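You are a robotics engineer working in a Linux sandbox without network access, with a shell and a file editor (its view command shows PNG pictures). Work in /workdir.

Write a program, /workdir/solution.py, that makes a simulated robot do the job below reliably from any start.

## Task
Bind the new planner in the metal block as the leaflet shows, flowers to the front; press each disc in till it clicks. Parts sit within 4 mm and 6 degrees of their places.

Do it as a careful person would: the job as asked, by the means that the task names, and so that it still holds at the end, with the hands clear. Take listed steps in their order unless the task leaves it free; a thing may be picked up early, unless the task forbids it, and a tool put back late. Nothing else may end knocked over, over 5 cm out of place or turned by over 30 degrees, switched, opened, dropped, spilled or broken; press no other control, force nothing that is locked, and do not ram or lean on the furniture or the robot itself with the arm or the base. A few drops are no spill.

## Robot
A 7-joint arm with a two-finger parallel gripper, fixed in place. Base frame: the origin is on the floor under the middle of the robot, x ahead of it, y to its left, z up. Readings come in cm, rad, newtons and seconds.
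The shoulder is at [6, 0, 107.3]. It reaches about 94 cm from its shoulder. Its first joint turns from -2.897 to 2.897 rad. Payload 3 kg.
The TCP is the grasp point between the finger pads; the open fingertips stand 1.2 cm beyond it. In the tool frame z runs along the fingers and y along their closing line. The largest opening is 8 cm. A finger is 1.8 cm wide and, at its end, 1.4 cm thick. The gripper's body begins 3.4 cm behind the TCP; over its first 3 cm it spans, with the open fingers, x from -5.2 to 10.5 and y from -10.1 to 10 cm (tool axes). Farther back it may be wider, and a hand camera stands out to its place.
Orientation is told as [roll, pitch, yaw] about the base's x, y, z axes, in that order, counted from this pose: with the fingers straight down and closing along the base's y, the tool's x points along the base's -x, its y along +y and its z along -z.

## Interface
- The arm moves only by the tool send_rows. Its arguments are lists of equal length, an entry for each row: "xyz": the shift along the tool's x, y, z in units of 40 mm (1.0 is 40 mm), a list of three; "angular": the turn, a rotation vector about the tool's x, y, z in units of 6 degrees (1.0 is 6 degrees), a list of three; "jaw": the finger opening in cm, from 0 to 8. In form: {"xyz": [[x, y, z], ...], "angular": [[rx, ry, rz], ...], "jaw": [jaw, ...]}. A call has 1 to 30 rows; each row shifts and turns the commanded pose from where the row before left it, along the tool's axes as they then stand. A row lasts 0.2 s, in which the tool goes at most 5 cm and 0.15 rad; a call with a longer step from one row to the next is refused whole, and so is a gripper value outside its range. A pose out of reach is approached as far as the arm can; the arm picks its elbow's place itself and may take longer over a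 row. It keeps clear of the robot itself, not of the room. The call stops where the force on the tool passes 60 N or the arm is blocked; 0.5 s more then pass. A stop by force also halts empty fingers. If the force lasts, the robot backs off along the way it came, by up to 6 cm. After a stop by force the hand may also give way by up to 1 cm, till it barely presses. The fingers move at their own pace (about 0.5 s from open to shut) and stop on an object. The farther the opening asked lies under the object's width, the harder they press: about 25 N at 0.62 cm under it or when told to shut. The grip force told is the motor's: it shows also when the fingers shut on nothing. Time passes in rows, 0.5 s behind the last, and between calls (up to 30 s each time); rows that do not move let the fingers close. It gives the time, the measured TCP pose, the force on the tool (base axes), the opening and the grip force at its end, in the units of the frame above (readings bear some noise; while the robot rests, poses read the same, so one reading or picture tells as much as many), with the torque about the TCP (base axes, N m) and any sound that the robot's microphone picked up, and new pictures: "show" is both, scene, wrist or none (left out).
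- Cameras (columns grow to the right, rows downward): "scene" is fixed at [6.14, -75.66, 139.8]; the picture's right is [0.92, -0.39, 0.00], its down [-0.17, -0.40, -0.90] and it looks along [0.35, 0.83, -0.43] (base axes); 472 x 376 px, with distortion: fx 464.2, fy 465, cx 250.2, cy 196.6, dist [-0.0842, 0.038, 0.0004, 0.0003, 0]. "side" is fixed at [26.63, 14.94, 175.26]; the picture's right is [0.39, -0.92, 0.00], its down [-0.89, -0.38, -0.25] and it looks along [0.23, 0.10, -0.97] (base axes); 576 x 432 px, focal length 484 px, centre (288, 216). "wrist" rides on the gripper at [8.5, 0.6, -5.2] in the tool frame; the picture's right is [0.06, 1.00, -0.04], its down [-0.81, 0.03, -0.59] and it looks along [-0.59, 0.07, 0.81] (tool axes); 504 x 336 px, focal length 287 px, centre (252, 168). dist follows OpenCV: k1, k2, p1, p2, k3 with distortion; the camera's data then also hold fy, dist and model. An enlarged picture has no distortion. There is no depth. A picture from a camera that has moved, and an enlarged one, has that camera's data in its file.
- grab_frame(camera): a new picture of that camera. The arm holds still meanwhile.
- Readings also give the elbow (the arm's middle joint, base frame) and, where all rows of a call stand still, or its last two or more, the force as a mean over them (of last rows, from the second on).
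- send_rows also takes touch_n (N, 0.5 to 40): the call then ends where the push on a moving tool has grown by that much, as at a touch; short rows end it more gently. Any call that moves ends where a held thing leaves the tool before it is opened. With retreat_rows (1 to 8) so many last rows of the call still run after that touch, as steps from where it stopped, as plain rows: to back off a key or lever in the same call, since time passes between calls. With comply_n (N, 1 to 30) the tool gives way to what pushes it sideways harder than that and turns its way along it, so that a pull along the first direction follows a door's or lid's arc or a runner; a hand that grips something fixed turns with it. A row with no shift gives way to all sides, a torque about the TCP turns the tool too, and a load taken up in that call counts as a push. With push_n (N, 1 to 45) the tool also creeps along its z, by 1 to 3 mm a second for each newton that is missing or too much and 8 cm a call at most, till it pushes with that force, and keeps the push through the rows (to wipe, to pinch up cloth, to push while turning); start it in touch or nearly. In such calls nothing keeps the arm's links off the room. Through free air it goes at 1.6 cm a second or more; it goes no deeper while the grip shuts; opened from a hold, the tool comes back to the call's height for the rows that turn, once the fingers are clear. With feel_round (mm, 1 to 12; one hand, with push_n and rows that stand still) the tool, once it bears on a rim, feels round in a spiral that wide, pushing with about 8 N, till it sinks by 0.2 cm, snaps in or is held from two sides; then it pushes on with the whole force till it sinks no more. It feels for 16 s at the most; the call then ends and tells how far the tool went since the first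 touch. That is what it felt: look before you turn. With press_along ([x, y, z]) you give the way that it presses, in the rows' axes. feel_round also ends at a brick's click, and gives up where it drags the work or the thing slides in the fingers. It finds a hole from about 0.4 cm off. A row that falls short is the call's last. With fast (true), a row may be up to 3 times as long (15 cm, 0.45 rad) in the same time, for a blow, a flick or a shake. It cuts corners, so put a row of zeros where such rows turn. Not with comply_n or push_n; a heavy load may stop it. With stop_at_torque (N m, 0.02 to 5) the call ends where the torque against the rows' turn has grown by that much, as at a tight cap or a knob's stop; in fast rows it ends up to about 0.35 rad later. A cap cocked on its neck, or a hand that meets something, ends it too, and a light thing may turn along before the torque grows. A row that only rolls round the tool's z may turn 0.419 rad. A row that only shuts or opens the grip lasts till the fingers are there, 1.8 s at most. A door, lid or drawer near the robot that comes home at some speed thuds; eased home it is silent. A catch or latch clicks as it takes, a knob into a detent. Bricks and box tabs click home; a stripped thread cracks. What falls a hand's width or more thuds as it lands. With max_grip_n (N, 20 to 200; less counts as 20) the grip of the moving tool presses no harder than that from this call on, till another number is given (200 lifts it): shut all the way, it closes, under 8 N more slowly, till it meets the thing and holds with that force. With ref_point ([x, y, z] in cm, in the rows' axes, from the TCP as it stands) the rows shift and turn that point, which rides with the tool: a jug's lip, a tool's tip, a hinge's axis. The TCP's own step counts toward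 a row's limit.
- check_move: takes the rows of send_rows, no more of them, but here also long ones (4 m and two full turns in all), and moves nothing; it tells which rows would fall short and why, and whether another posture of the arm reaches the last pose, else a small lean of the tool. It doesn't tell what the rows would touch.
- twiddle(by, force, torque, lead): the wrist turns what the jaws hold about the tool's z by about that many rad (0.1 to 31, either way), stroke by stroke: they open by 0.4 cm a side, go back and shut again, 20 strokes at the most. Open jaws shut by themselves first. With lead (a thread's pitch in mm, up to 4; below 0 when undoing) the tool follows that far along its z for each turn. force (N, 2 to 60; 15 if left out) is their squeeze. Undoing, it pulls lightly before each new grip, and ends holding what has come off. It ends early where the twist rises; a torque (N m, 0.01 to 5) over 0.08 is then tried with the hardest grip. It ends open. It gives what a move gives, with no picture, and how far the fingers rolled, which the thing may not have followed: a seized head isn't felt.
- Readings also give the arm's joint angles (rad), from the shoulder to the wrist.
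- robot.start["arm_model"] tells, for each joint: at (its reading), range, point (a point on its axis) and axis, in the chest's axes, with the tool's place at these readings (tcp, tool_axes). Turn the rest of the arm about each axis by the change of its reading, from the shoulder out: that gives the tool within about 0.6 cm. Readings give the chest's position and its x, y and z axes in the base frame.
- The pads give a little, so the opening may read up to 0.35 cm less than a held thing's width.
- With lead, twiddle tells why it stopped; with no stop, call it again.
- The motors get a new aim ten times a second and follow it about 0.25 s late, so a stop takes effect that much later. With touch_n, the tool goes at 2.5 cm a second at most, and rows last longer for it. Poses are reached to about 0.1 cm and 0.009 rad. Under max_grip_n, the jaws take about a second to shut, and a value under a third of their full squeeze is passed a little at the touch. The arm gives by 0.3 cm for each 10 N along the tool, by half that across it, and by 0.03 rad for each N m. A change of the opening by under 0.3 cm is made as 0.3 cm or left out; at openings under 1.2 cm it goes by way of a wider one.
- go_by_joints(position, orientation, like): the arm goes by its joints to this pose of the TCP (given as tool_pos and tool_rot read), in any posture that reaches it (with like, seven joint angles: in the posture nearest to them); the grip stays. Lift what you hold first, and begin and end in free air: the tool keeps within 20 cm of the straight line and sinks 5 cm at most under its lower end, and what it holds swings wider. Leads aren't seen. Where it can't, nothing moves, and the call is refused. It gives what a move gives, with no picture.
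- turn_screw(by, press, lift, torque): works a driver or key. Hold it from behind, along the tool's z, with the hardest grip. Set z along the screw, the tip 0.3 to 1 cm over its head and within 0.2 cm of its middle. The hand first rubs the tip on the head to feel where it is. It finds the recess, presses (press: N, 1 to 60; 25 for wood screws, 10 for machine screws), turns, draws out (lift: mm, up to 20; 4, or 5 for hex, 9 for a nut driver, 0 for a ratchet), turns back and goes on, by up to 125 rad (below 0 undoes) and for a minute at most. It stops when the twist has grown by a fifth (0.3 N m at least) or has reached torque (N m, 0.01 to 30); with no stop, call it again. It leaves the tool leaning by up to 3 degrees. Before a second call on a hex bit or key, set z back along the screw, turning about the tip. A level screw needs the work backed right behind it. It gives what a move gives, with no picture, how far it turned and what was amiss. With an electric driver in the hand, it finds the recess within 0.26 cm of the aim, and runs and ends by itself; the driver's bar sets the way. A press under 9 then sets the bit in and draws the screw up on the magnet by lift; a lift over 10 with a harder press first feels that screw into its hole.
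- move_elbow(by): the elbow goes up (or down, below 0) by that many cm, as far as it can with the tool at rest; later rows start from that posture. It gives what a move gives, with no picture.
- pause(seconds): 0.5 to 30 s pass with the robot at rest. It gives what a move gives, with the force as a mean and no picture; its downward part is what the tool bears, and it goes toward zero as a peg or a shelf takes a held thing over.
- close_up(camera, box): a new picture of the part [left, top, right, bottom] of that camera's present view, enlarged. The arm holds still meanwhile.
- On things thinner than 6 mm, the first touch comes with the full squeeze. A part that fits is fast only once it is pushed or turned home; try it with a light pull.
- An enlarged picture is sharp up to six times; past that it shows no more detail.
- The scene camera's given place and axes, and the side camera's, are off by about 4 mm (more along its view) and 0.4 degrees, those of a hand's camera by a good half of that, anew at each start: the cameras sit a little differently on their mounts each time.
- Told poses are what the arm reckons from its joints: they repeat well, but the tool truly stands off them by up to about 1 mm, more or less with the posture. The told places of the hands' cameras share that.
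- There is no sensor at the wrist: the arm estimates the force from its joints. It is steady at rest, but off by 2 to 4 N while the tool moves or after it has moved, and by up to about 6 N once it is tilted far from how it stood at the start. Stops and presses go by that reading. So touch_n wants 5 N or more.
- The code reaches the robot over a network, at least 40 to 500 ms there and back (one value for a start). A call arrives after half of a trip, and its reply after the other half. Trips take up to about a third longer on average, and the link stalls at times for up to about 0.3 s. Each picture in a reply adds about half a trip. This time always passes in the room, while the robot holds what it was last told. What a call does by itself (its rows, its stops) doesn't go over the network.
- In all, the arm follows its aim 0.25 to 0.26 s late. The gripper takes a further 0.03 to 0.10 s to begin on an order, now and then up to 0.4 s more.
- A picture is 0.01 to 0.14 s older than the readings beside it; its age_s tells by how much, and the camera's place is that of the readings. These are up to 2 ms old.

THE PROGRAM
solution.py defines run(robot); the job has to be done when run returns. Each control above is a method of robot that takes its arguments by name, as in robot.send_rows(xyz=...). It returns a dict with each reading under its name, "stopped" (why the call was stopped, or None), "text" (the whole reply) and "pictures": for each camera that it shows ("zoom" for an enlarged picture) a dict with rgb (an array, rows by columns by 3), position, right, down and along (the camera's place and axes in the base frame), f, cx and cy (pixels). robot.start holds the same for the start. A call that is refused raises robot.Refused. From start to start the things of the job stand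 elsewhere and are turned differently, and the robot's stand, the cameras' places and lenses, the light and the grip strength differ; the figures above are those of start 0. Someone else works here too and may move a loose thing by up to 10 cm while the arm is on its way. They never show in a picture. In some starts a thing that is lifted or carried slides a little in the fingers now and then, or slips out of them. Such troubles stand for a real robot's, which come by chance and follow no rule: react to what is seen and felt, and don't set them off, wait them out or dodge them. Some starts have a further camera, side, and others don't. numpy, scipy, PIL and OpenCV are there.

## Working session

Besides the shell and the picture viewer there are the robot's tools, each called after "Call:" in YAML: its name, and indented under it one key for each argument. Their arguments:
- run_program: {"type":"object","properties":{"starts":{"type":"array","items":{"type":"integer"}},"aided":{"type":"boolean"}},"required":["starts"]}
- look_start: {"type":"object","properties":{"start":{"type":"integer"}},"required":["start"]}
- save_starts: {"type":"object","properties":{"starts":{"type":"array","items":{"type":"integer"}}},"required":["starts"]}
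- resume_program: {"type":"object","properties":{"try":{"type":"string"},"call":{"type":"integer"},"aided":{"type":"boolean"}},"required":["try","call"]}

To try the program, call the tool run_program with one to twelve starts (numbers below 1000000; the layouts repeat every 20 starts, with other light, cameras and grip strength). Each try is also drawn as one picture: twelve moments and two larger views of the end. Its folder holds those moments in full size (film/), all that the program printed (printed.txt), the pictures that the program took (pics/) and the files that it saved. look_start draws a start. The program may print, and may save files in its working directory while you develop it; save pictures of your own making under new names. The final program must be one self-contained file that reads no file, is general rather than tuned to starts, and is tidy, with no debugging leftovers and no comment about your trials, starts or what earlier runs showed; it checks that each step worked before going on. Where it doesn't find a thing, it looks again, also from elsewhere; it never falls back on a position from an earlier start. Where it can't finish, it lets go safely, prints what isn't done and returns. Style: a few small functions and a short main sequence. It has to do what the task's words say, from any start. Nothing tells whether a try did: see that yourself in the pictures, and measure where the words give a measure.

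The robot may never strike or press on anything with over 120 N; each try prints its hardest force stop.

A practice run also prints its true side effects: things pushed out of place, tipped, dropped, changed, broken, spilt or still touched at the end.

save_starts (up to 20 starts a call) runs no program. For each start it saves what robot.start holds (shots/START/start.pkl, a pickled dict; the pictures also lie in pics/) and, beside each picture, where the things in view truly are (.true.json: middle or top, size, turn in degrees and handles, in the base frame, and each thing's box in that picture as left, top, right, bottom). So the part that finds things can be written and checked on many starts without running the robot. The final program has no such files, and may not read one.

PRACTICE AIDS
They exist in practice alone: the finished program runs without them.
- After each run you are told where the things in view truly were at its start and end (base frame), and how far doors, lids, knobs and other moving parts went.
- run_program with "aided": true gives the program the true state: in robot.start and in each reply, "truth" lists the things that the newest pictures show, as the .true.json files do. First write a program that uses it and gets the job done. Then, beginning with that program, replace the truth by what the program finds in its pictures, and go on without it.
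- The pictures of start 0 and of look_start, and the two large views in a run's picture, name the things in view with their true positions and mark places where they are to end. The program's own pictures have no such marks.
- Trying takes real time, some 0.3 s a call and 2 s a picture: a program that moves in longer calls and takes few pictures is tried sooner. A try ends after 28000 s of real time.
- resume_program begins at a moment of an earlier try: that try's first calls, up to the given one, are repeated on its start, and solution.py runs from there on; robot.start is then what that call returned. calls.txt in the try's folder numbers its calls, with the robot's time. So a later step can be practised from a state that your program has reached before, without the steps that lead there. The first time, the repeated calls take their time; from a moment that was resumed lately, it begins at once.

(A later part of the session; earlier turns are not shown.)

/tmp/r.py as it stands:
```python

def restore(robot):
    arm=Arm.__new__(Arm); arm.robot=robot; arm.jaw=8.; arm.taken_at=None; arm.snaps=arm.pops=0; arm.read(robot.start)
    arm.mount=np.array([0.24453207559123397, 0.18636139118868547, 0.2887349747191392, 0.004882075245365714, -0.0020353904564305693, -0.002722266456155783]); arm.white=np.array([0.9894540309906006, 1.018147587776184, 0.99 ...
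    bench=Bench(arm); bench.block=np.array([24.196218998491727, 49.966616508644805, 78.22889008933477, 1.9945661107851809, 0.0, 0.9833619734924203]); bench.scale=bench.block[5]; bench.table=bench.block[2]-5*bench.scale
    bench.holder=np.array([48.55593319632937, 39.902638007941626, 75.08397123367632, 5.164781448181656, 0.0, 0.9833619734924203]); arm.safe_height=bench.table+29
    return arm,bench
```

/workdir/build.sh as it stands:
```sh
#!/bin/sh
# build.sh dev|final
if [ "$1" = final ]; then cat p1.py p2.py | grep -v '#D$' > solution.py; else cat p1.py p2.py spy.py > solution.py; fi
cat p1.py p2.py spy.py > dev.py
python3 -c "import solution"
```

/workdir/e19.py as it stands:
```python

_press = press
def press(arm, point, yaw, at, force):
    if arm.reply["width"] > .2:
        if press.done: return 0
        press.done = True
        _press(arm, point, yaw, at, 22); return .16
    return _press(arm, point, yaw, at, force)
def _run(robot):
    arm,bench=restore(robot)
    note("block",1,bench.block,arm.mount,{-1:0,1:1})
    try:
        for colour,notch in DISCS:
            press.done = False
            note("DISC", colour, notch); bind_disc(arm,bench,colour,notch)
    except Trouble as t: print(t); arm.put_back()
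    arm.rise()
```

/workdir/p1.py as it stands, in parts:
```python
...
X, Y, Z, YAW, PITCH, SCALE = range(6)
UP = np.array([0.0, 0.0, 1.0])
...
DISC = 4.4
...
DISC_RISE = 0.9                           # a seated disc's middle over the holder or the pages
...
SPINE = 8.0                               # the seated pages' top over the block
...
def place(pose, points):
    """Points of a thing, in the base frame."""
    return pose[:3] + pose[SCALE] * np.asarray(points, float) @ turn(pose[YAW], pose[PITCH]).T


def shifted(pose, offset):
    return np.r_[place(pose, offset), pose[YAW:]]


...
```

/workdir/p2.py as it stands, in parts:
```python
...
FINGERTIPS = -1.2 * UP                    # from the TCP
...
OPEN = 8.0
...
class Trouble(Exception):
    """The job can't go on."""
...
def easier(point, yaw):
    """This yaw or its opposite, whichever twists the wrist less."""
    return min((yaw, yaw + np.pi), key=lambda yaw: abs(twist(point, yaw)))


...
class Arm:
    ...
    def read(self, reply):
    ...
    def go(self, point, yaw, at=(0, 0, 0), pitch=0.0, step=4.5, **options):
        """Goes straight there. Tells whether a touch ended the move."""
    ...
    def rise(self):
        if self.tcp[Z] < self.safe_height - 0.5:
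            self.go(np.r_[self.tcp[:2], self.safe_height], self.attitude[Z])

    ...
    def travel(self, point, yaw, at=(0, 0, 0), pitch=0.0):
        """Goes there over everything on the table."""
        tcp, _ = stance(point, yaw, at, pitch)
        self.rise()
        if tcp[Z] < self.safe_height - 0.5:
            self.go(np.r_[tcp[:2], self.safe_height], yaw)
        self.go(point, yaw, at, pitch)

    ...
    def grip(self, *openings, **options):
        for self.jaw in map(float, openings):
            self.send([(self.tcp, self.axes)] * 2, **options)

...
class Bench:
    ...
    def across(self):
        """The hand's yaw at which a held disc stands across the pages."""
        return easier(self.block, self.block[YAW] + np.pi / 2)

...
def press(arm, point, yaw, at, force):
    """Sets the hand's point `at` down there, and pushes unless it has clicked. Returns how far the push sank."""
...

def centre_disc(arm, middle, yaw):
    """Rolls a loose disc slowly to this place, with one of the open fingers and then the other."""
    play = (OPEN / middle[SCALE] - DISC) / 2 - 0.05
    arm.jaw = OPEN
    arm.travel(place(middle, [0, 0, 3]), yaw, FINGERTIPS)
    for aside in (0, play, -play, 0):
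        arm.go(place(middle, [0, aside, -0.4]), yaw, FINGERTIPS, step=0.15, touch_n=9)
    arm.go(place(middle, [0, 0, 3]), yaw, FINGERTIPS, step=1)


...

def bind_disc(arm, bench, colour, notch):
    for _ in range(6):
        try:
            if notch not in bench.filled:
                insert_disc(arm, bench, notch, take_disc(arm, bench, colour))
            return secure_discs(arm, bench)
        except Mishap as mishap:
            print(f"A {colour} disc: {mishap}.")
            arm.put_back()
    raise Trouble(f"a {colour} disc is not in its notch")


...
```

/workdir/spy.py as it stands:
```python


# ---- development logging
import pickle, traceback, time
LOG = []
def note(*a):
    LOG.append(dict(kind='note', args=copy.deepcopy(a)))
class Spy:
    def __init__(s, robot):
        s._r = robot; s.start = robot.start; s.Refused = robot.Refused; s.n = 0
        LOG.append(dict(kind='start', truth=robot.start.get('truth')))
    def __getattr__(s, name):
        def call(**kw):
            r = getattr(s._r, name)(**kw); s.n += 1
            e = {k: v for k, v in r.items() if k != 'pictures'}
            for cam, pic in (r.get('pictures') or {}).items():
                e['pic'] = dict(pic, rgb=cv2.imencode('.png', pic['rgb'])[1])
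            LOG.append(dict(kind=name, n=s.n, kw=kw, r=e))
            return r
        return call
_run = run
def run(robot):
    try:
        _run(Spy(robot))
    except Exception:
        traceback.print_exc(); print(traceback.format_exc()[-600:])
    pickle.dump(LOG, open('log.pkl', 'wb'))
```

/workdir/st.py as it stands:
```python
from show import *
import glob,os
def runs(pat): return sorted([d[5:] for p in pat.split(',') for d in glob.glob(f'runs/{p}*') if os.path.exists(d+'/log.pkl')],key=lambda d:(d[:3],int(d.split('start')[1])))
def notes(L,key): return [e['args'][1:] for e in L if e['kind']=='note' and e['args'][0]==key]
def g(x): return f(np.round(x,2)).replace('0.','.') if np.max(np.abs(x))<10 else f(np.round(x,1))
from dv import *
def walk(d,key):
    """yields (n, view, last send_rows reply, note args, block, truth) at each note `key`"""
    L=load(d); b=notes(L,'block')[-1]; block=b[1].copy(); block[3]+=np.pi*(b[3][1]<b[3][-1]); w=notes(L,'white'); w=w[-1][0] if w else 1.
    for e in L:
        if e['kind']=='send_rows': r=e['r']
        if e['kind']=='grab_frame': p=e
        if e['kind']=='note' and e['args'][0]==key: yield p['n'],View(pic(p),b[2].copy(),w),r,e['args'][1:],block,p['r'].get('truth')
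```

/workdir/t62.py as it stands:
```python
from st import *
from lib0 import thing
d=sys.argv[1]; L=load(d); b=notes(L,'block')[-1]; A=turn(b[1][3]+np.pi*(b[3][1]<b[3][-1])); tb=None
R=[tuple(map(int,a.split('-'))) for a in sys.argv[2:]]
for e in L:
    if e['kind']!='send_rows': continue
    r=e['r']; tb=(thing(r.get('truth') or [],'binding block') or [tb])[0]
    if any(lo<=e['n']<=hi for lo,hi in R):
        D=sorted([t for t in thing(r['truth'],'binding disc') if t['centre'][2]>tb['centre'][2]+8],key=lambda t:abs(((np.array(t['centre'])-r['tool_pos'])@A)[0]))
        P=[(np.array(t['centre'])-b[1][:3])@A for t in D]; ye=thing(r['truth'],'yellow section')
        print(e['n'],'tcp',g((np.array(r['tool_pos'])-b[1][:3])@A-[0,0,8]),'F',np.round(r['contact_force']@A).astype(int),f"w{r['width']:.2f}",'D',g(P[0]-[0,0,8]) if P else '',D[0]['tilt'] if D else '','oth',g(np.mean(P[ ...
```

```bash
cd /workdir && python3 t58.py 057 full | cut -c1-300; python3 t62.py 057_start259 29-42 88-106 | cut -c1-100
```

```text
057_start259
 0: y-.12 b.11 L20 | tips y.10 <snap> L39
 45: y-.01/-.03 b.05 L22 | tips y.21/-.03 L39 | tips y.21/-.03 L46 | tips y.21/.10 L48 | tips y.12/-.03 L45 | tips y.21/-.12 L46 | tips y.03/.01 L47
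29 tcp [-7.55 -.08 2.8] F [ 0 -1  3] w0.37 D [-7.54 -.01 .77] 0 oth  ye ('[.02]', 0) 
30 tcp [-7.54 -.09 2.69] F [ 1  0 -1] w0.93 D [-7.59 .13 .77] 5 oth  ye ('[.02]', 0) 
31 tcp [-7.47 .07 5.9] F [2 0 0] w0.93 D [-7.59 .13 .77] 5 oth  ye ('[.02]', 0) 
32 tcp [-7.6 0.1 16.1] F [ 1  1 -1] w8.00 D [-7.59 .13 .77] 5 oth  ye ('[.02]', 0) 
33 tcp [-7.4 -0. 16.1] F [0 1 0] w8.00 D [-7.59 .13 .77] 5 oth  ye ('[.02]', 0) 
34 tcp [-7.45 .02 4.96] F [ 1  2 -1] w8.00 D [-7.59 .13 .77] 5 oth  ye ('[.02]', 0) 
35 tcp [-7.48 -.01 1.48] F [-1  1  0] w8.00 D [-7.59 .13 .77] 5 oth  ye ('[.02]', 0) 
36 tcp [-7.45 1.86 1.57] F [ 1  2 -2] w8.00 D [-7.59 .35 .77] 11 oth  ye ('[.02]', 0) 
37 tcp [-7.46 -1.93 1.53] F [1 0 0] w8.00 D [-7.54 -.01 .77] 11 oth  ye ('[-.02]', 1) 
38 tcp [-7.46 .01 1.55] F [0 0 0] w8.00 D [-7.59 .13 .77] 11 oth  ye ('[.02]', 0) 
39 tcp [-7.5 .07 4.89] F [ 0  0 -1] w8.00 D [-7.59 .13 .77] 11 oth  ye ('[.02]', 0) 
40 tcp [-7.5 .05 4.93] F [ 0  0 -1] w0.00 D [-7.59 .13 .77] 11 oth  ye ('[.02]', 0) 
41 tcp [-7.54 -.04 6.77] F [1 0 0] w0.00 D [-7.59 .13 .77] 11 oth  ye ('[.02]', 0) 
42 tcp [-7.51 -.08 4.15] F [2 1 1] w0.00 D [-7.59 .13 .77] 11 oth  ye ('[.02]', 0) 
88 tcp [-2.55 -.07 4.09] F [ 2 -2 39] w0.00 D [-2.67 .32 .77] 11 oth [.22] ye ('[.12]', 1) 
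89 tcp [-2.51 -.1 4.14] F [1 1 6] w0.00 D [-2.67 .32 .77] 12 oth [.13] ye ('[.12]', 0) 
90 tcp [-2.5 0. 15.8] F [ 1  0 -1] w0.00 D [-2.71 .23 .77] 13 oth [.04] ye ('[.02]', 0) 
91 tcp [-2.4 -0.1 16.1] F [ 2  0 -2] w8.00 D [-2.71 .23 .77] 13 oth [.04] ye ('[.02]', 0) 
92 tcp [-2.51 .14 4.89] F [ 1  1 -1] w8.00 D [-2.71 .23 .77] 13 oth [.04] ye ('[.02]', 0) 
93 tcp [-2.56 -.08 1.71] F [-1  0  0] w8.00 D [-2.71 .23 .77] 13 oth [.04] ye ('[.02]', 0) 
94 tcp [-2.38 1.68 1.55] F [ 0 -1  0] w8.00 D [-2.71 .23 .77] 13 oth [.04] ye ('[.02]', 0) 
95 tcp [-2.72 -1.68 1.54] F [2 1 0] w8.00 D [-2.71 .23 .77] 13 oth [-.01] ye ('[.02]', 0) 
96 tcp [-2.43 -.02 1.5] F [0 0 1] w8.00 D [-2.71 .23 .77] 13 oth [-.01] ye ('[.02]', 0) 
97 tcp [-2.49 .03 4.92] F [ 0  0 -1] w8.00 D [-2.71 .23 .77] 13 oth [-.01] ye ('[.02]', 0) 
98 tcp [-2.5 .03 4.91] F [ 0  1 -1] w0.00 D [-2.71 .23 .77] 13 oth [-.01] ye ('[.02]', 0) 
99 tcp [-2.45 -.03 6.79] F [ 2  0 -1] w0.00 D [-2.71 .23 .77] 13 oth [-.01] ye ('[.02]', 0) 
100 tcp [-2.46 -.1 4.16] F [-1  0  0] w0.00 D [-2.71 .23 .77] 13 oth [-.01] ye ('[.02]', 0) 
101 tcp [-2.51 .01 4.1] F [ 0  0 46] w0.00 D [-2.76 .36 .77] 13 oth [.13] ye ('[.12]', 0) 
102 tcp [-2.47 -.01 4.14] F [0 0 4] w0.00 D [-2.67 .32 .77] 13 oth [.13] ye ('[.12]', 0) 
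103 tcp [-2.5 -0. 15.9] F [ 0  0 -1] w0.00 D [-2.71 .23 .77] 13 oth [.04] ye ('[.02]', 0) 
104 tcp [-2.5 0.1 16.] F [ 1  1 -1] w8.00 D [-2.71 .23 .77] 13 oth [.04] ye ('[.02]', 0) 
105 tcp [-2.42 .13 4.9] F [0 1 0] w8.00 D [-2.71 .23 .77] 13 oth [.04] ye ('[.02]', 0) 
106 tcp [-2.42 .11 1.45] F [0 0 0] w8.00 D [-2.71 .23 .77] 13 oth [.04] ye ('[.02]', 0) 
```

```bash
cd /workdir && python3 - <<'E'
s=open('p2.py').read()
a=s.index('def centre_disc('); b=s.index('def bind_disc(')
s=s[:a]+'''def centre_disc(arm, middle):
    """Rolls a loose disc slowly to this place, with one of the open fingers and then the other."""
    yaw, play = easier(middle, middle[YAW]), (OPEN / middle[SCALE] - DISC) / 2
    arm.jaw = OPEN
    arm.travel(place(middle, [0, 0, 3]), yaw, FINGERTIPS)
    for aside in (0, play, -play, 0):
        arm.go(place(middle, [0, aside, -0.4]), yaw, FINGERTIPS, step=0.15, touch_n=9)
    arm.rise()


def secure_discs(arm, bench):
    """Presses with the shut fingertips on the last disc if it has not clicked in, or on each in turn if one
    was heard to come loose."""
    suspects = bench.filled[::-1] if arm.pops else bench.filled[-1:]
    for aside, notch in product((None, 0, 0.25, -0.25, 0), suspects):
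        if arm.snaps - arm.pops >= len(bench.filled):
            break
        note("fingertips")  #D
        if aside is not None:
            centre_disc(arm, shifted(bench.block, [notch, aside, SPINE + DISC_RISE]))
        top = place(bench.block, [notch, 0, SPINE + DISC_RISE + DISC / 2])
        arm.grip(0)
        arm.travel(top + 3 * UP, bench.across(), FINGERTIPS)
        press(arm, top, bench.across(), FINGERTIPS, 45)
    if arm.snaps - arm.pops < len(bench.filled):
        raise Trouble("a disc did not click in")


'''+s[b:]
open('p2.py','w').write(s)
E
cat p1.py p2.py spy.py /tmp/r.py e19.py > solution.py; python3 -c "import solution"
```

```text
(no output)
```

Call:
resume_program:
  try: "036_start259"
  call: 197
  aided: true

```text
start 259: the program ran to its end; ended at 708 s after 192 calls; force stops 0; side effects: none; picture: runs/058_start259/film.png
truly, at the start (base frame, cm): binding block middle [24.2, 49.9, 75.8], turned 114.0 degrees; front cover middle [8.3, 71.5, 80.0], turned -55.0 degrees; pink section middle [14.9, 76.1, 79.7], turned 125.0 degrees; yellow section middle [1.9, 67.1, 79.7], turned 125.0 degrees; blue section middle [11.6, 73.8, 79.7], turned 125.0 degrees; back cover middle [5.1, 69.2, 80.0], turned -55.0 degrees; binding disc middle [49.8, 37.1, 76.0], turned -64.0 degrees; binding disc middle [44.4, 48.1, 76.0], turned -64.0 degrees; binding disc middle [51.1, 34.3, 76.0], turned -64.0 degrees; binding disc middle [52.5, 31.6, 76.0], turned 116.0 degrees; binding disc middle [47.1, 42.6, 76.0], turned 116.0 degrees; binding disc middle [45.8, 45.3, 76.0], turned -64.0 degrees; binding disc middle [48.4, 39.8, 76.0], turned 116.0 degrees; disc rack middle [48.4, 39.8, 74.2], turned -64.0 degrees
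truly, at the end (base frame, cm): binding block middle [24.2, 49.9, 75.8], turned 114.0 degrees; front cover middle [25.7, 50.6, 80.0], turned 114.0 degrees; pink section middle [24.9, 50.3, 80.4], turned 114.0 degrees; yellow section middle [24.1, 49.9, 80.4], turned 114.0 degrees; blue section middle [23.4, 49.6, 80.4], turned 114.0 degrees; back cover middle [22.8, 49.3, 80.0], turned -66.0 degrees; binding disc middle [24.9, 47.5, 87.0], turned 115.0 degrees; binding disc middle [44.5, 48.2, 76.0], turned -64.0 degrees; binding disc middle [27.0, 42.9, 87.0], turned 113.0 degrees; binding disc middle [52.6, 31.6, 76.0], turned 116.0 degrees; binding disc middle [47.2, 42.6, 76.0], turned 116.0 degrees; binding disc middle [45.9, 45.4, 76.0], turned -64.0 degrees; binding disc middle [42.0, 60.7, 75.5], turned -66.0 degrees; page rack middle [8.4, 71.6, 75.0], turned -55.0 degrees; leaflet middle [48.1, 74.6, 86.6], turned -64.0 degrees; disc rack middle [48.4, 39.8, 74.2], turned -64.0 degrees
a disc did not click in
```

```bash
cd /workdir; python3 t58.py 058 full | cut -c1-300; python3 t62.py 058_start259 0-192 | grep -B4 -A1 thud | cut -c1-110 | head -12
```

```text
058_start259
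 0: y-.03 b.23 L20 | tips y-.34 L40 | tips y-.25 <snap> L42
 57: y-.01/.01 b-.07 L21 | tips y.22/-.03 <snap> L43
 98: y-.08/.34 b.20 L23 | tips y.35/.33 | tips y.35/.33 | tips y.35/.33 | tips y.35/.33 | tips y.35/.33
```

```bash
cd /workdir && python3 t62.py 058_start259 28-31 92-98 124-133 | cut -c1-110
```

```text
28 tcp [-7.52 .07 5.3] F [0 0 0] w0.37 D [-7.49 .09 3.37] 0 oth  ye ('[.02]', 0) 
29 tcp [-7.45 .01 5.28] F [1 0 0] w0.37 D [-7.4 .04 3.37] 0 oth  ye ('[.02]', 0) 
30 tcp [-7.5 -.1 2.7] F [-1  1  1] w0.37 D [-7.54 -.01 .77] 0 oth  ye ('[.02]', 0) 
31 tcp [-7.54 .03 2.7] F [ 1  1 20] w0.37 D [-7.54 -.01 .77] 0 oth  ye ('[.12]', 0) 
92 tcp [-2.5 0.1 16.1] F [-1  1  0] w0.00 D [-2.45 .33 .77] 11 oth [-.01] ye ('[.02]', 0) 
93 tcp [-2.45 -.06 7.13] F [1 0 0] w0.00 D [-2.45 .33 .77] 11 oth [-.01] ye ('[.02]', 0) 
94 tcp [-2.54 .05 6.7] F [1 0 0] w0.00 D [-2.45 .33 .77] 11 oth [-.01] ye ('[.02]', 0) 
95 tcp [-2.53 .04 6.72] F [1 0 0] w0.00 D [-2.45 .33 .77] 11 oth [-.01] ye ('[.02]', 0) 
96 tcp [-2.46 -.08 4.16] F [0 0 1] w0.00 D [-2.49 .24 .77] 11 oth [-.01] ye ('[.02]', 0) 
97 tcp [-2.52 . 4.1] F [ 2  0 43] w0.00 D [-2.54 .37 .77] 11 oth [.22] ye ('[.12]', 1) snap
98 tcp [-2.5 .02 4.22] F [ 0 -1  7] w0.00 D [-2.54 .37 .77] 12 oth [.35] ye ('[.12]', 2) 
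124 tcp [2.5 .02 5.34] F [-1  0 -2] w0.37 D [2.49 .08 3.27] 3 oth [.36] ye ('[.12]', 2) 
125 tcp [2.55 -.07 2.73] F [1 0 0] w0.37 D [2.54 -.05 .77] 4 oth [.36] ye ('[.12]', 2) 
126 tcp [2.53 -.05 2.71] F [ 0 -2 23] w0.37 D [2.54 -.05 .77] 4 oth [.36] ye ('[.12]', 2) 
127 tcp [2.51 -.03 2.72] F [ 2 -1  2] w0.37 D [2.45 -.01 .77] 4 oth [.41] ye ('[.12]', 2) 
128 tcp [2.49 -.01 2.6] F [ 1 -1 -1] w0.93 D [-2.54 .37 .77] 12 oth [.35] ye ('[.12]', 2) 
129 tcp [2.49 . 5.88] F [ 0  0 -1] w0.93 D [-2.54 .37 .77] 12 oth [.35] ye ('[.12]', 2) 
130 tcp [2.49 .01 5.86] F [ 0  0 -1] w0.00 D [-2.54 .37 .77] 12 oth [.35] ye ('[.12]', 2) 
131 tcp [2.5 0. 16.1] F [ 1  0 -1] w0.00 D [-2.54 .37 .77] 12 oth [.35] ye ('[.12]', 2) 
132 tcp [2.4 -0.1 16.1] F [0 0 0] w0.00 D [-2.54 .37 .77] 12 oth [.35] ye ('[.12]', 2) 
133 tcp [2.56 . 7.14] F [0 0 0] w0.00 D [-2.54 .37 .77] 12 oth [.35] ye ('[.12]', 2) 
```

```bash
cd /workdir; cp p2.py p2_059.py; ./build.sh dev
```

```text
(no output)
```

Call:
run_program:
  starts: [334,130,259,157,278,333]
  aided: true

```text
start 334: the program ran to its end; ended at 902 s after 509 calls; force stops 0; side effects: none; picture: runs/059_start334/film.png
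truly, at the start (base frame, cm): binding block middle [32.3, 48.6, 76.2], turned -137.0 degrees; front cover middle [16.7, 69.1, 80.5], turned -62.0 degrees; pink section middle [23.8, 72.8, 80.1], turned 118.0 degrees; yellow section middle [9.8, 65.5, 80.1], turned 118.0 degrees; blue section middle [20.3, 71.0, 80.1], turned 118.0 degrees; back cover middle [13.2, 67.2, 80.5], turned -62.0 degrees; binding disc middle [44.5, 42.3, 76.4], turned 158.0 degrees; binding disc middle [55.8, 37.9, 76.4], turned -19.0 degrees; binding disc middle [47.3, 41.2, 76.4], turned 158.0 degrees; binding disc middle [58.7, 36.7, 76.4], turned 158.0 degrees; binding disc middle [50.2, 40.1, 76.4], turned 158.0 degrees; binding disc middle [61.5, 35.6, 76.4], turned 158.0 degrees; binding disc middle [53.0, 39.0, 76.4], turned 158.0 degrees; page rack middle [16.8, 69.1, 75.4], turned -62.0 degrees
truly, at the end (base frame, cm): binding block middle [32.4, 48.7, 76.2], turned -137.0 degrees; front cover middle [31.4, 49.9, 80.5], turned -137.0 degrees; pink section middle [31.9, 49.3, 80.8], turned 43.0 degrees; yellow section middle [32.5, 48.7, 80.8], turned 43.0 degrees; blue section middle [33.0, 48.1, 80.8], turned 43.0 degrees; back cover middle [33.5, 47.6, 80.5], turned -137.0 degrees; binding disc middle [27.0, 43.6, 87.5], turned -137.0 degrees; binding disc middle [28.8, 45.3, 87.5], turned 43.0 degrees; binding disc middle [30.7, 47.0, 87.5], turned -138.0 degrees; binding disc middle [32.5, 48.7, 87.5], turned -138.0 degrees; binding disc middle [34.4, 50.4, 87.5], turned -137.0 degrees; binding disc middle [36.2, 52.1, 87.5], turned -137.0 degrees; binding disc middle [38.0, 53.8, 87.5], turned -138.0 degrees; page rack middle [16.9, 69.2, 75.4], turned -63.0 degrees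; leaflet middle [57.0, 74.7, 87.9], turned -44.0 degrees; disc rack middle [53.0, 39.0, 74.7], turned -22.0 degrees

start 130: the program ran to its end; ended at 703 s after 438 calls; force stops 0; side effects: none; picture: runs/059_start130/film.png
truly, at the start (base frame, cm): binding block middle [50.9, 48.6, 77.0], turned 7.0 degrees; front cover middle [36.7, 69.0, 81.5], turned -59.0 degrees; pink section middle [44.0, 73.3, 81.1], turned 121.0 degrees; yellow section middle [40.4, 71.1, 81.1], turned -59.0 degrees; blue section middle [29.6, 64.8, 81.1], turned -59.0 degrees; back cover middle [33.2, 66.9, 81.5], turned -59.0 degrees; binding disc middle [69.2, 45.4, 77.2], turned -69.0 degrees; binding disc middle [73.8, 33.3, 77.2], turned -69.0 degrees; binding disc middle [70.3, 42.4, 77.2], turned -69.0 degrees; binding disc middle [75.0, 30.3, 77.2], turned -69.0 degrees; binding disc middle [71.5, 39.3, 77.2], turned -69.0 degrees; binding disc middle [76.1, 27.2, 77.2], turned -70.0 degrees; binding disc middle [72.6, 36.3, 77.2], turned -69.0 degrees; page rack middle [36.8, 69.0, 76.2], turned -59.0 degrees
truly, at the end (base frame, cm): binding block middle [50.9, 48.6, 77.0], turned 7.0 degrees; front cover middle [51.1, 47.0, 81.5], turned 7.0 degrees; pink section middle [51.0, 47.8, 81.9], turned 7.0 degrees; yellow section middle [50.8, 48.6, 81.9], turned -173.0 degrees; blue section middle [50.8, 49.5, 81.9], turned -173.0 degrees; back cover middle [50.7, 50.2, 81.5], turned -173.0 degrees; binding disc middle [58.7, 49.6, 88.9], turned 7.0 degrees; binding disc middle [56.1, 49.3, 88.9], turned 7.0 degrees; binding disc middle [53.5, 49.0, 88.9], turned 7.0 degrees; binding disc middle [50.8, 48.6, 88.9], turned 7.0 degrees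; binding disc middle [48.2, 48.3, 88.9], turned 7.0 degrees; binding disc middle [45.6, 48.0, 88.9], turned 7.0 degrees; binding disc middle [42.9, 47.7, 88.9], turned 7.0 degrees; page rack middle [36.3, 68.8, 76.2], turned -59.0 degrees; leaflet middle [72.4, 72.9, 86.9], turned -56.0 degrees

start 259: the program ran to its end; ended at 311 s after 192 calls; force stops 0; side effects: bind spring was dropped, not set down; picture: runs/059_start259/film.png
truly, at the start (base frame, cm): binding block middle [24.2, 49.9, 75.8], turned 114.0 degrees; front cover middle [8.3, 71.5, 80.0], turned -55.0 degrees; pink section middle [14.9, 76.1, 79.7], turned 125.0 degrees; yellow section middle [1.9, 67.1, 79.7], turned 125.0 degrees; blue section middle [11.6, 73.8, 79.7], turned 125.0 degrees; back cover middle [5.1, 69.2, 80.0], turned -55.0 degrees; binding disc middle [49.8, 37.1, 76.0], turned -64.0 degrees; binding disc middle [44.4, 48.1, 76.0], turned -64.0 degrees; binding disc middle [51.1, 34.3, 76.0], turned -64.0 degrees; binding disc middle [52.5, 31.6, 76.0], turned 116.0 degrees; binding disc middle [47.1, 42.6, 76.0], turned 116.0 degrees; binding disc middle [45.8, 45.3, 76.0], turned -64.0 degrees; binding disc middle [48.4, 39.8, 76.0], turned 116.0 degrees; disc rack middle [48.4, 39.8, 74.2], turned -64.0 degrees
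truly, at the end (base frame, cm): binding block middle [24.2, 49.9, 75.8], turned 114.0 degrees; front cover middle [8.2, 71.4, 80.0], turned -55.0 degrees; pink section middle [15.2, 65.9, 82.4], turned 121.0 degrees; yellow section middle [24.2, 49.9, 80.4], turned 114.0 degrees; blue section middle [23.5, 49.5, 80.4], turned 114.0 degrees; back cover middle [22.7, 49.2, 80.0], turned -66.0 degrees; binding disc middle [49.8, 37.1, 76.0], turned -64.0 degrees; binding disc middle [44.4, 48.1, 76.0], turned -64.0 degrees; binding disc middle [51.1, 34.3, 76.0], turned -64.0 degrees; binding disc middle [52.5, 31.6, 76.0], turned 116.0 degrees; binding disc middle [47.1, 42.6, 76.0], turned 116.0 degrees; binding disc middle [45.8, 45.3, 76.0], turned -64.0 degrees; binding disc middle [48.4, 39.8, 76.0], turned 116.0 degrees; page rack middle [8.4, 71.6, 75.0], turned -55.0 degrees
The pink section: it slipped from the fingers.
Stopped: the pink section was not found. Not done: pink section, front cover, gold disc, gold disc, gold disc, gold disc, red disc, red disc, red disc.

start 157: the program ran to its end; ended at 798 s after 511 calls; force stops 0; side effects: none; picture: runs/059_start157/film.png
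truly, at the start (base frame, cm): binding block middle [17.8, 56.1, 77.3], turned 38.0 degrees; front cover middle [2.2, 69.1, 81.7], turned -18.0 degrees; pink section middle [1.0, 65.3, 81.3], turned 162.0 degrees; yellow section middle [4.7, 76.9, 81.3], turned -18.0 degrees; blue section middle [5.9, 80.8, 81.3], turned -18.0 degrees; back cover middle [3.4, 72.9, 81.7], turned -18.0 degrees; binding disc middle [31.3, 47.1, 77.5], turned -34.0 degrees; binding disc middle [39.2, 41.8, 77.5], turned -34.0 degrees; binding disc middle [33.9, 45.3, 77.5], turned -34.0 degrees; binding disc middle [44.4, 38.3, 77.5], turned -34.0 degrees; binding disc middle [36.5, 43.6, 77.5], turned -35.0 degrees; binding disc middle [47.0, 36.6, 77.5], turned -34.0 degrees; binding disc middle [41.8, 40.1, 77.5], turned -34.0 degrees; disc rack middle [39.2, 42.0, 75.7], turned -34.0 degrees
truly, at the end (base frame, cm): binding block middle [17.8, 56.1, 77.3], turned 38.0 degrees; front cover middle [18.7, 54.9, 81.7], turned 38.0 degrees; pink section middle [18.3, 55.4, 82.0], turned 38.0 degrees; yellow section middle [17.8, 56.0, 82.0], turned -142.0 degrees; blue section middle [17.2, 56.7, 82.0], turned -142.0 degrees; back cover middle [16.8, 57.3, 81.7], turned -142.0 degrees; binding disc middle [23.8, 60.8, 88.9], turned 38.0 degrees; binding disc middle [21.8, 59.2, 88.9], turned 38.0 degrees; binding disc middle [19.8, 57.6, 88.9], turned 38.0 degrees; binding disc middle [17.8, 56.0, 88.9], turned 39.0 degrees; binding disc middle [15.8, 54.4, 88.9], turned 38.0 degrees; binding disc middle [13.8, 52.8, 88.9], turned 38.0 degrees; binding disc middle [11.7, 51.2, 88.9], turned 38.0 degrees; page rack middle [3.2, 72.5, 76.5], turned -18.0 degrees; leaflet middle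 [35.8, 87.1, 87.4], turned -27.0 degrees
The yellow section: it slipped from the fingers.
The pink section: it slipped from the fingers.

start 278: the program ran to its end; ended at 1788 s after 900 calls; force stops 1, the hardest at 71 N; side effects: bind disc1 on the floor; picture: runs/059_start278/film.png
truly, at the start (base frame, cm): binding block middle [35.8, 44.1, 77.4], turned 46.0 degrees; front cover middle [24.0, 74.0, 81.9], turned -51.0 degrees; pink section middle [27.3, 76.7, 81.5], turned -51.0 degrees; yellow section middle [17.5, 68.7, 81.5], turned 129.0 degrees; blue section middle [30.5, 79.4, 81.5], turned -51.0 degrees; back cover middle [20.7, 71.3, 81.9], turned -51.0 degrees; binding disc middle [48.5, 25.0, 77.6], turned -55.0 degrees; binding disc middle [56.1, 14.4, 77.6], turned -55.0 degrees; binding disc middle [50.4, 22.4, 77.6], turned -55.0 degrees; binding disc middle [58.0, 11.8, 77.6], turned -55.0 degrees; binding disc middle [52.3, 19.7, 77.6], turned -55.0 degrees; binding disc middle [59.9, 9.1, 77.6], turned -55.0 degrees; binding disc middle [54.2, 17.1, 77.6], turned -55.0 degrees; disc rack middle [54.1, 17.0, 75.7], turned -55.0 degrees
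truly, at the end (base frame, cm): binding block middle [42.2, 51.1, 77.4], turned 45.0 degrees; front cover middle [43.4, 49.8, 81.9], turned 45.0 degrees; pink section middle [42.9, 50.3, 82.3], turned -135.0 degrees; yellow section middle [42.3, 51.0, 82.3], turned 45.0 degrees; blue section middle [41.5, 51.7, 82.3], turned -135.0 degrees; back cover middle [41.1, 52.4, 81.9], turned -135.0 degrees; binding disc middle [32.2, 56.7, 75.0], turned 24.0 degrees; binding disc middle [-30.2, 95.5, 1.0], turned -161.0 degrees; binding disc middle [44.3, 52.7, 89.4], turned 45.0 degrees; binding disc middle [42.3, 50.7, 89.3], turned 44.0 degrees; binding disc middle [40.5, 48.9, 89.4], turned 45.0 degrees; binding disc middle [38.6, 46.9, 89.3], turned 44.0 degrees; binding disc middle [36.7, 45.2, 89.4], turned 45.0 degrees; page rack middle [23.2, 73.8, 76.5], turned -49.0 degrees
A red disc: it slipped from the fingers.
Stopped: a disc did not click in. Not done: red disc, red disc.

start 333: the program ran to its end; ended at 655 s after 447 calls; force stops 0; side effects: none; picture: runs/059_start333/film.png
truly, at the start (base frame, cm): binding block middle [73.4, 21.4, 76.6], turned 105.0 degrees; front cover middle [66.2, 48.3, 80.6], turned -85.0 degrees; pink section middle [69.9, 48.7, 80.3], turned -85.0 degrees; yellow section middle [58.8, 47.7, 80.3], turned 95.0 degrees; blue section middle [73.6, 49.0, 80.3], turned -85.0 degrees; back cover middle [62.4, 48.0, 80.6], turned -85.0 degrees; binding disc middle [72.7, -5.5, 76.8], turned 134.0 degrees; binding disc middle [68.7, -1.4, 76.8], turned 134.0 degrees; binding disc middle [64.7, 2.7, 76.8], turned 134.0 degrees; binding disc middle [62.7, 4.8, 76.8], turned 134.0 degrees; binding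 disc middle [66.7, 0.7, 76.8], turned 134.0 degrees; binding disc middle [74.7, -7.6, 76.8], turned 134.0 degrees; binding disc middle [70.7, -3.5, 76.8], turned -47.0 degrees
truly, at the end (base frame, cm): binding block middle [73.4, 21.4, 76.6], turned 105.0 degrees; front cover middle [74.9, 21.8, 80.6], turned 105.0 degrees; pink section middle [74.2, 21.6, 81.0], turned -75.0 degrees; yellow section middle [73.4, 21.4, 81.0], turned 105.0 degrees; blue section middle [72.7, 21.2, 81.0], turned -75.0 degrees; back cover middle [72.0, 21.0, 80.6], turned -75.0 degrees; binding disc middle [75.3, 14.5, 87.2], turned 106.0 degrees; binding disc middle [73.4, 21.4, 87.2], turned 106.0 degrees; binding disc middle [71.5, 28.2, 87.2], turned 106.0 degrees; binding disc middle [72.1, 25.9, 87.2], turned 105.0 degrees; binding disc middle [72.8, 23.6, 87.2], turned 106.0 degrees; binding disc middle [74.6, 16.8, 87.2], turned 106.0 degrees; binding disc middle [74.0, 19.1, 87.2], turned -74.0 degrees; leaflet middle [94.3, 34.5, 86.6], turned -72.0 degrees; disc rack middle [68.7, -1.4, 75.2], turned -46.0 degrees; page rack middle [65.3, 48.2, 75.9], turned -85.0 degrees
```

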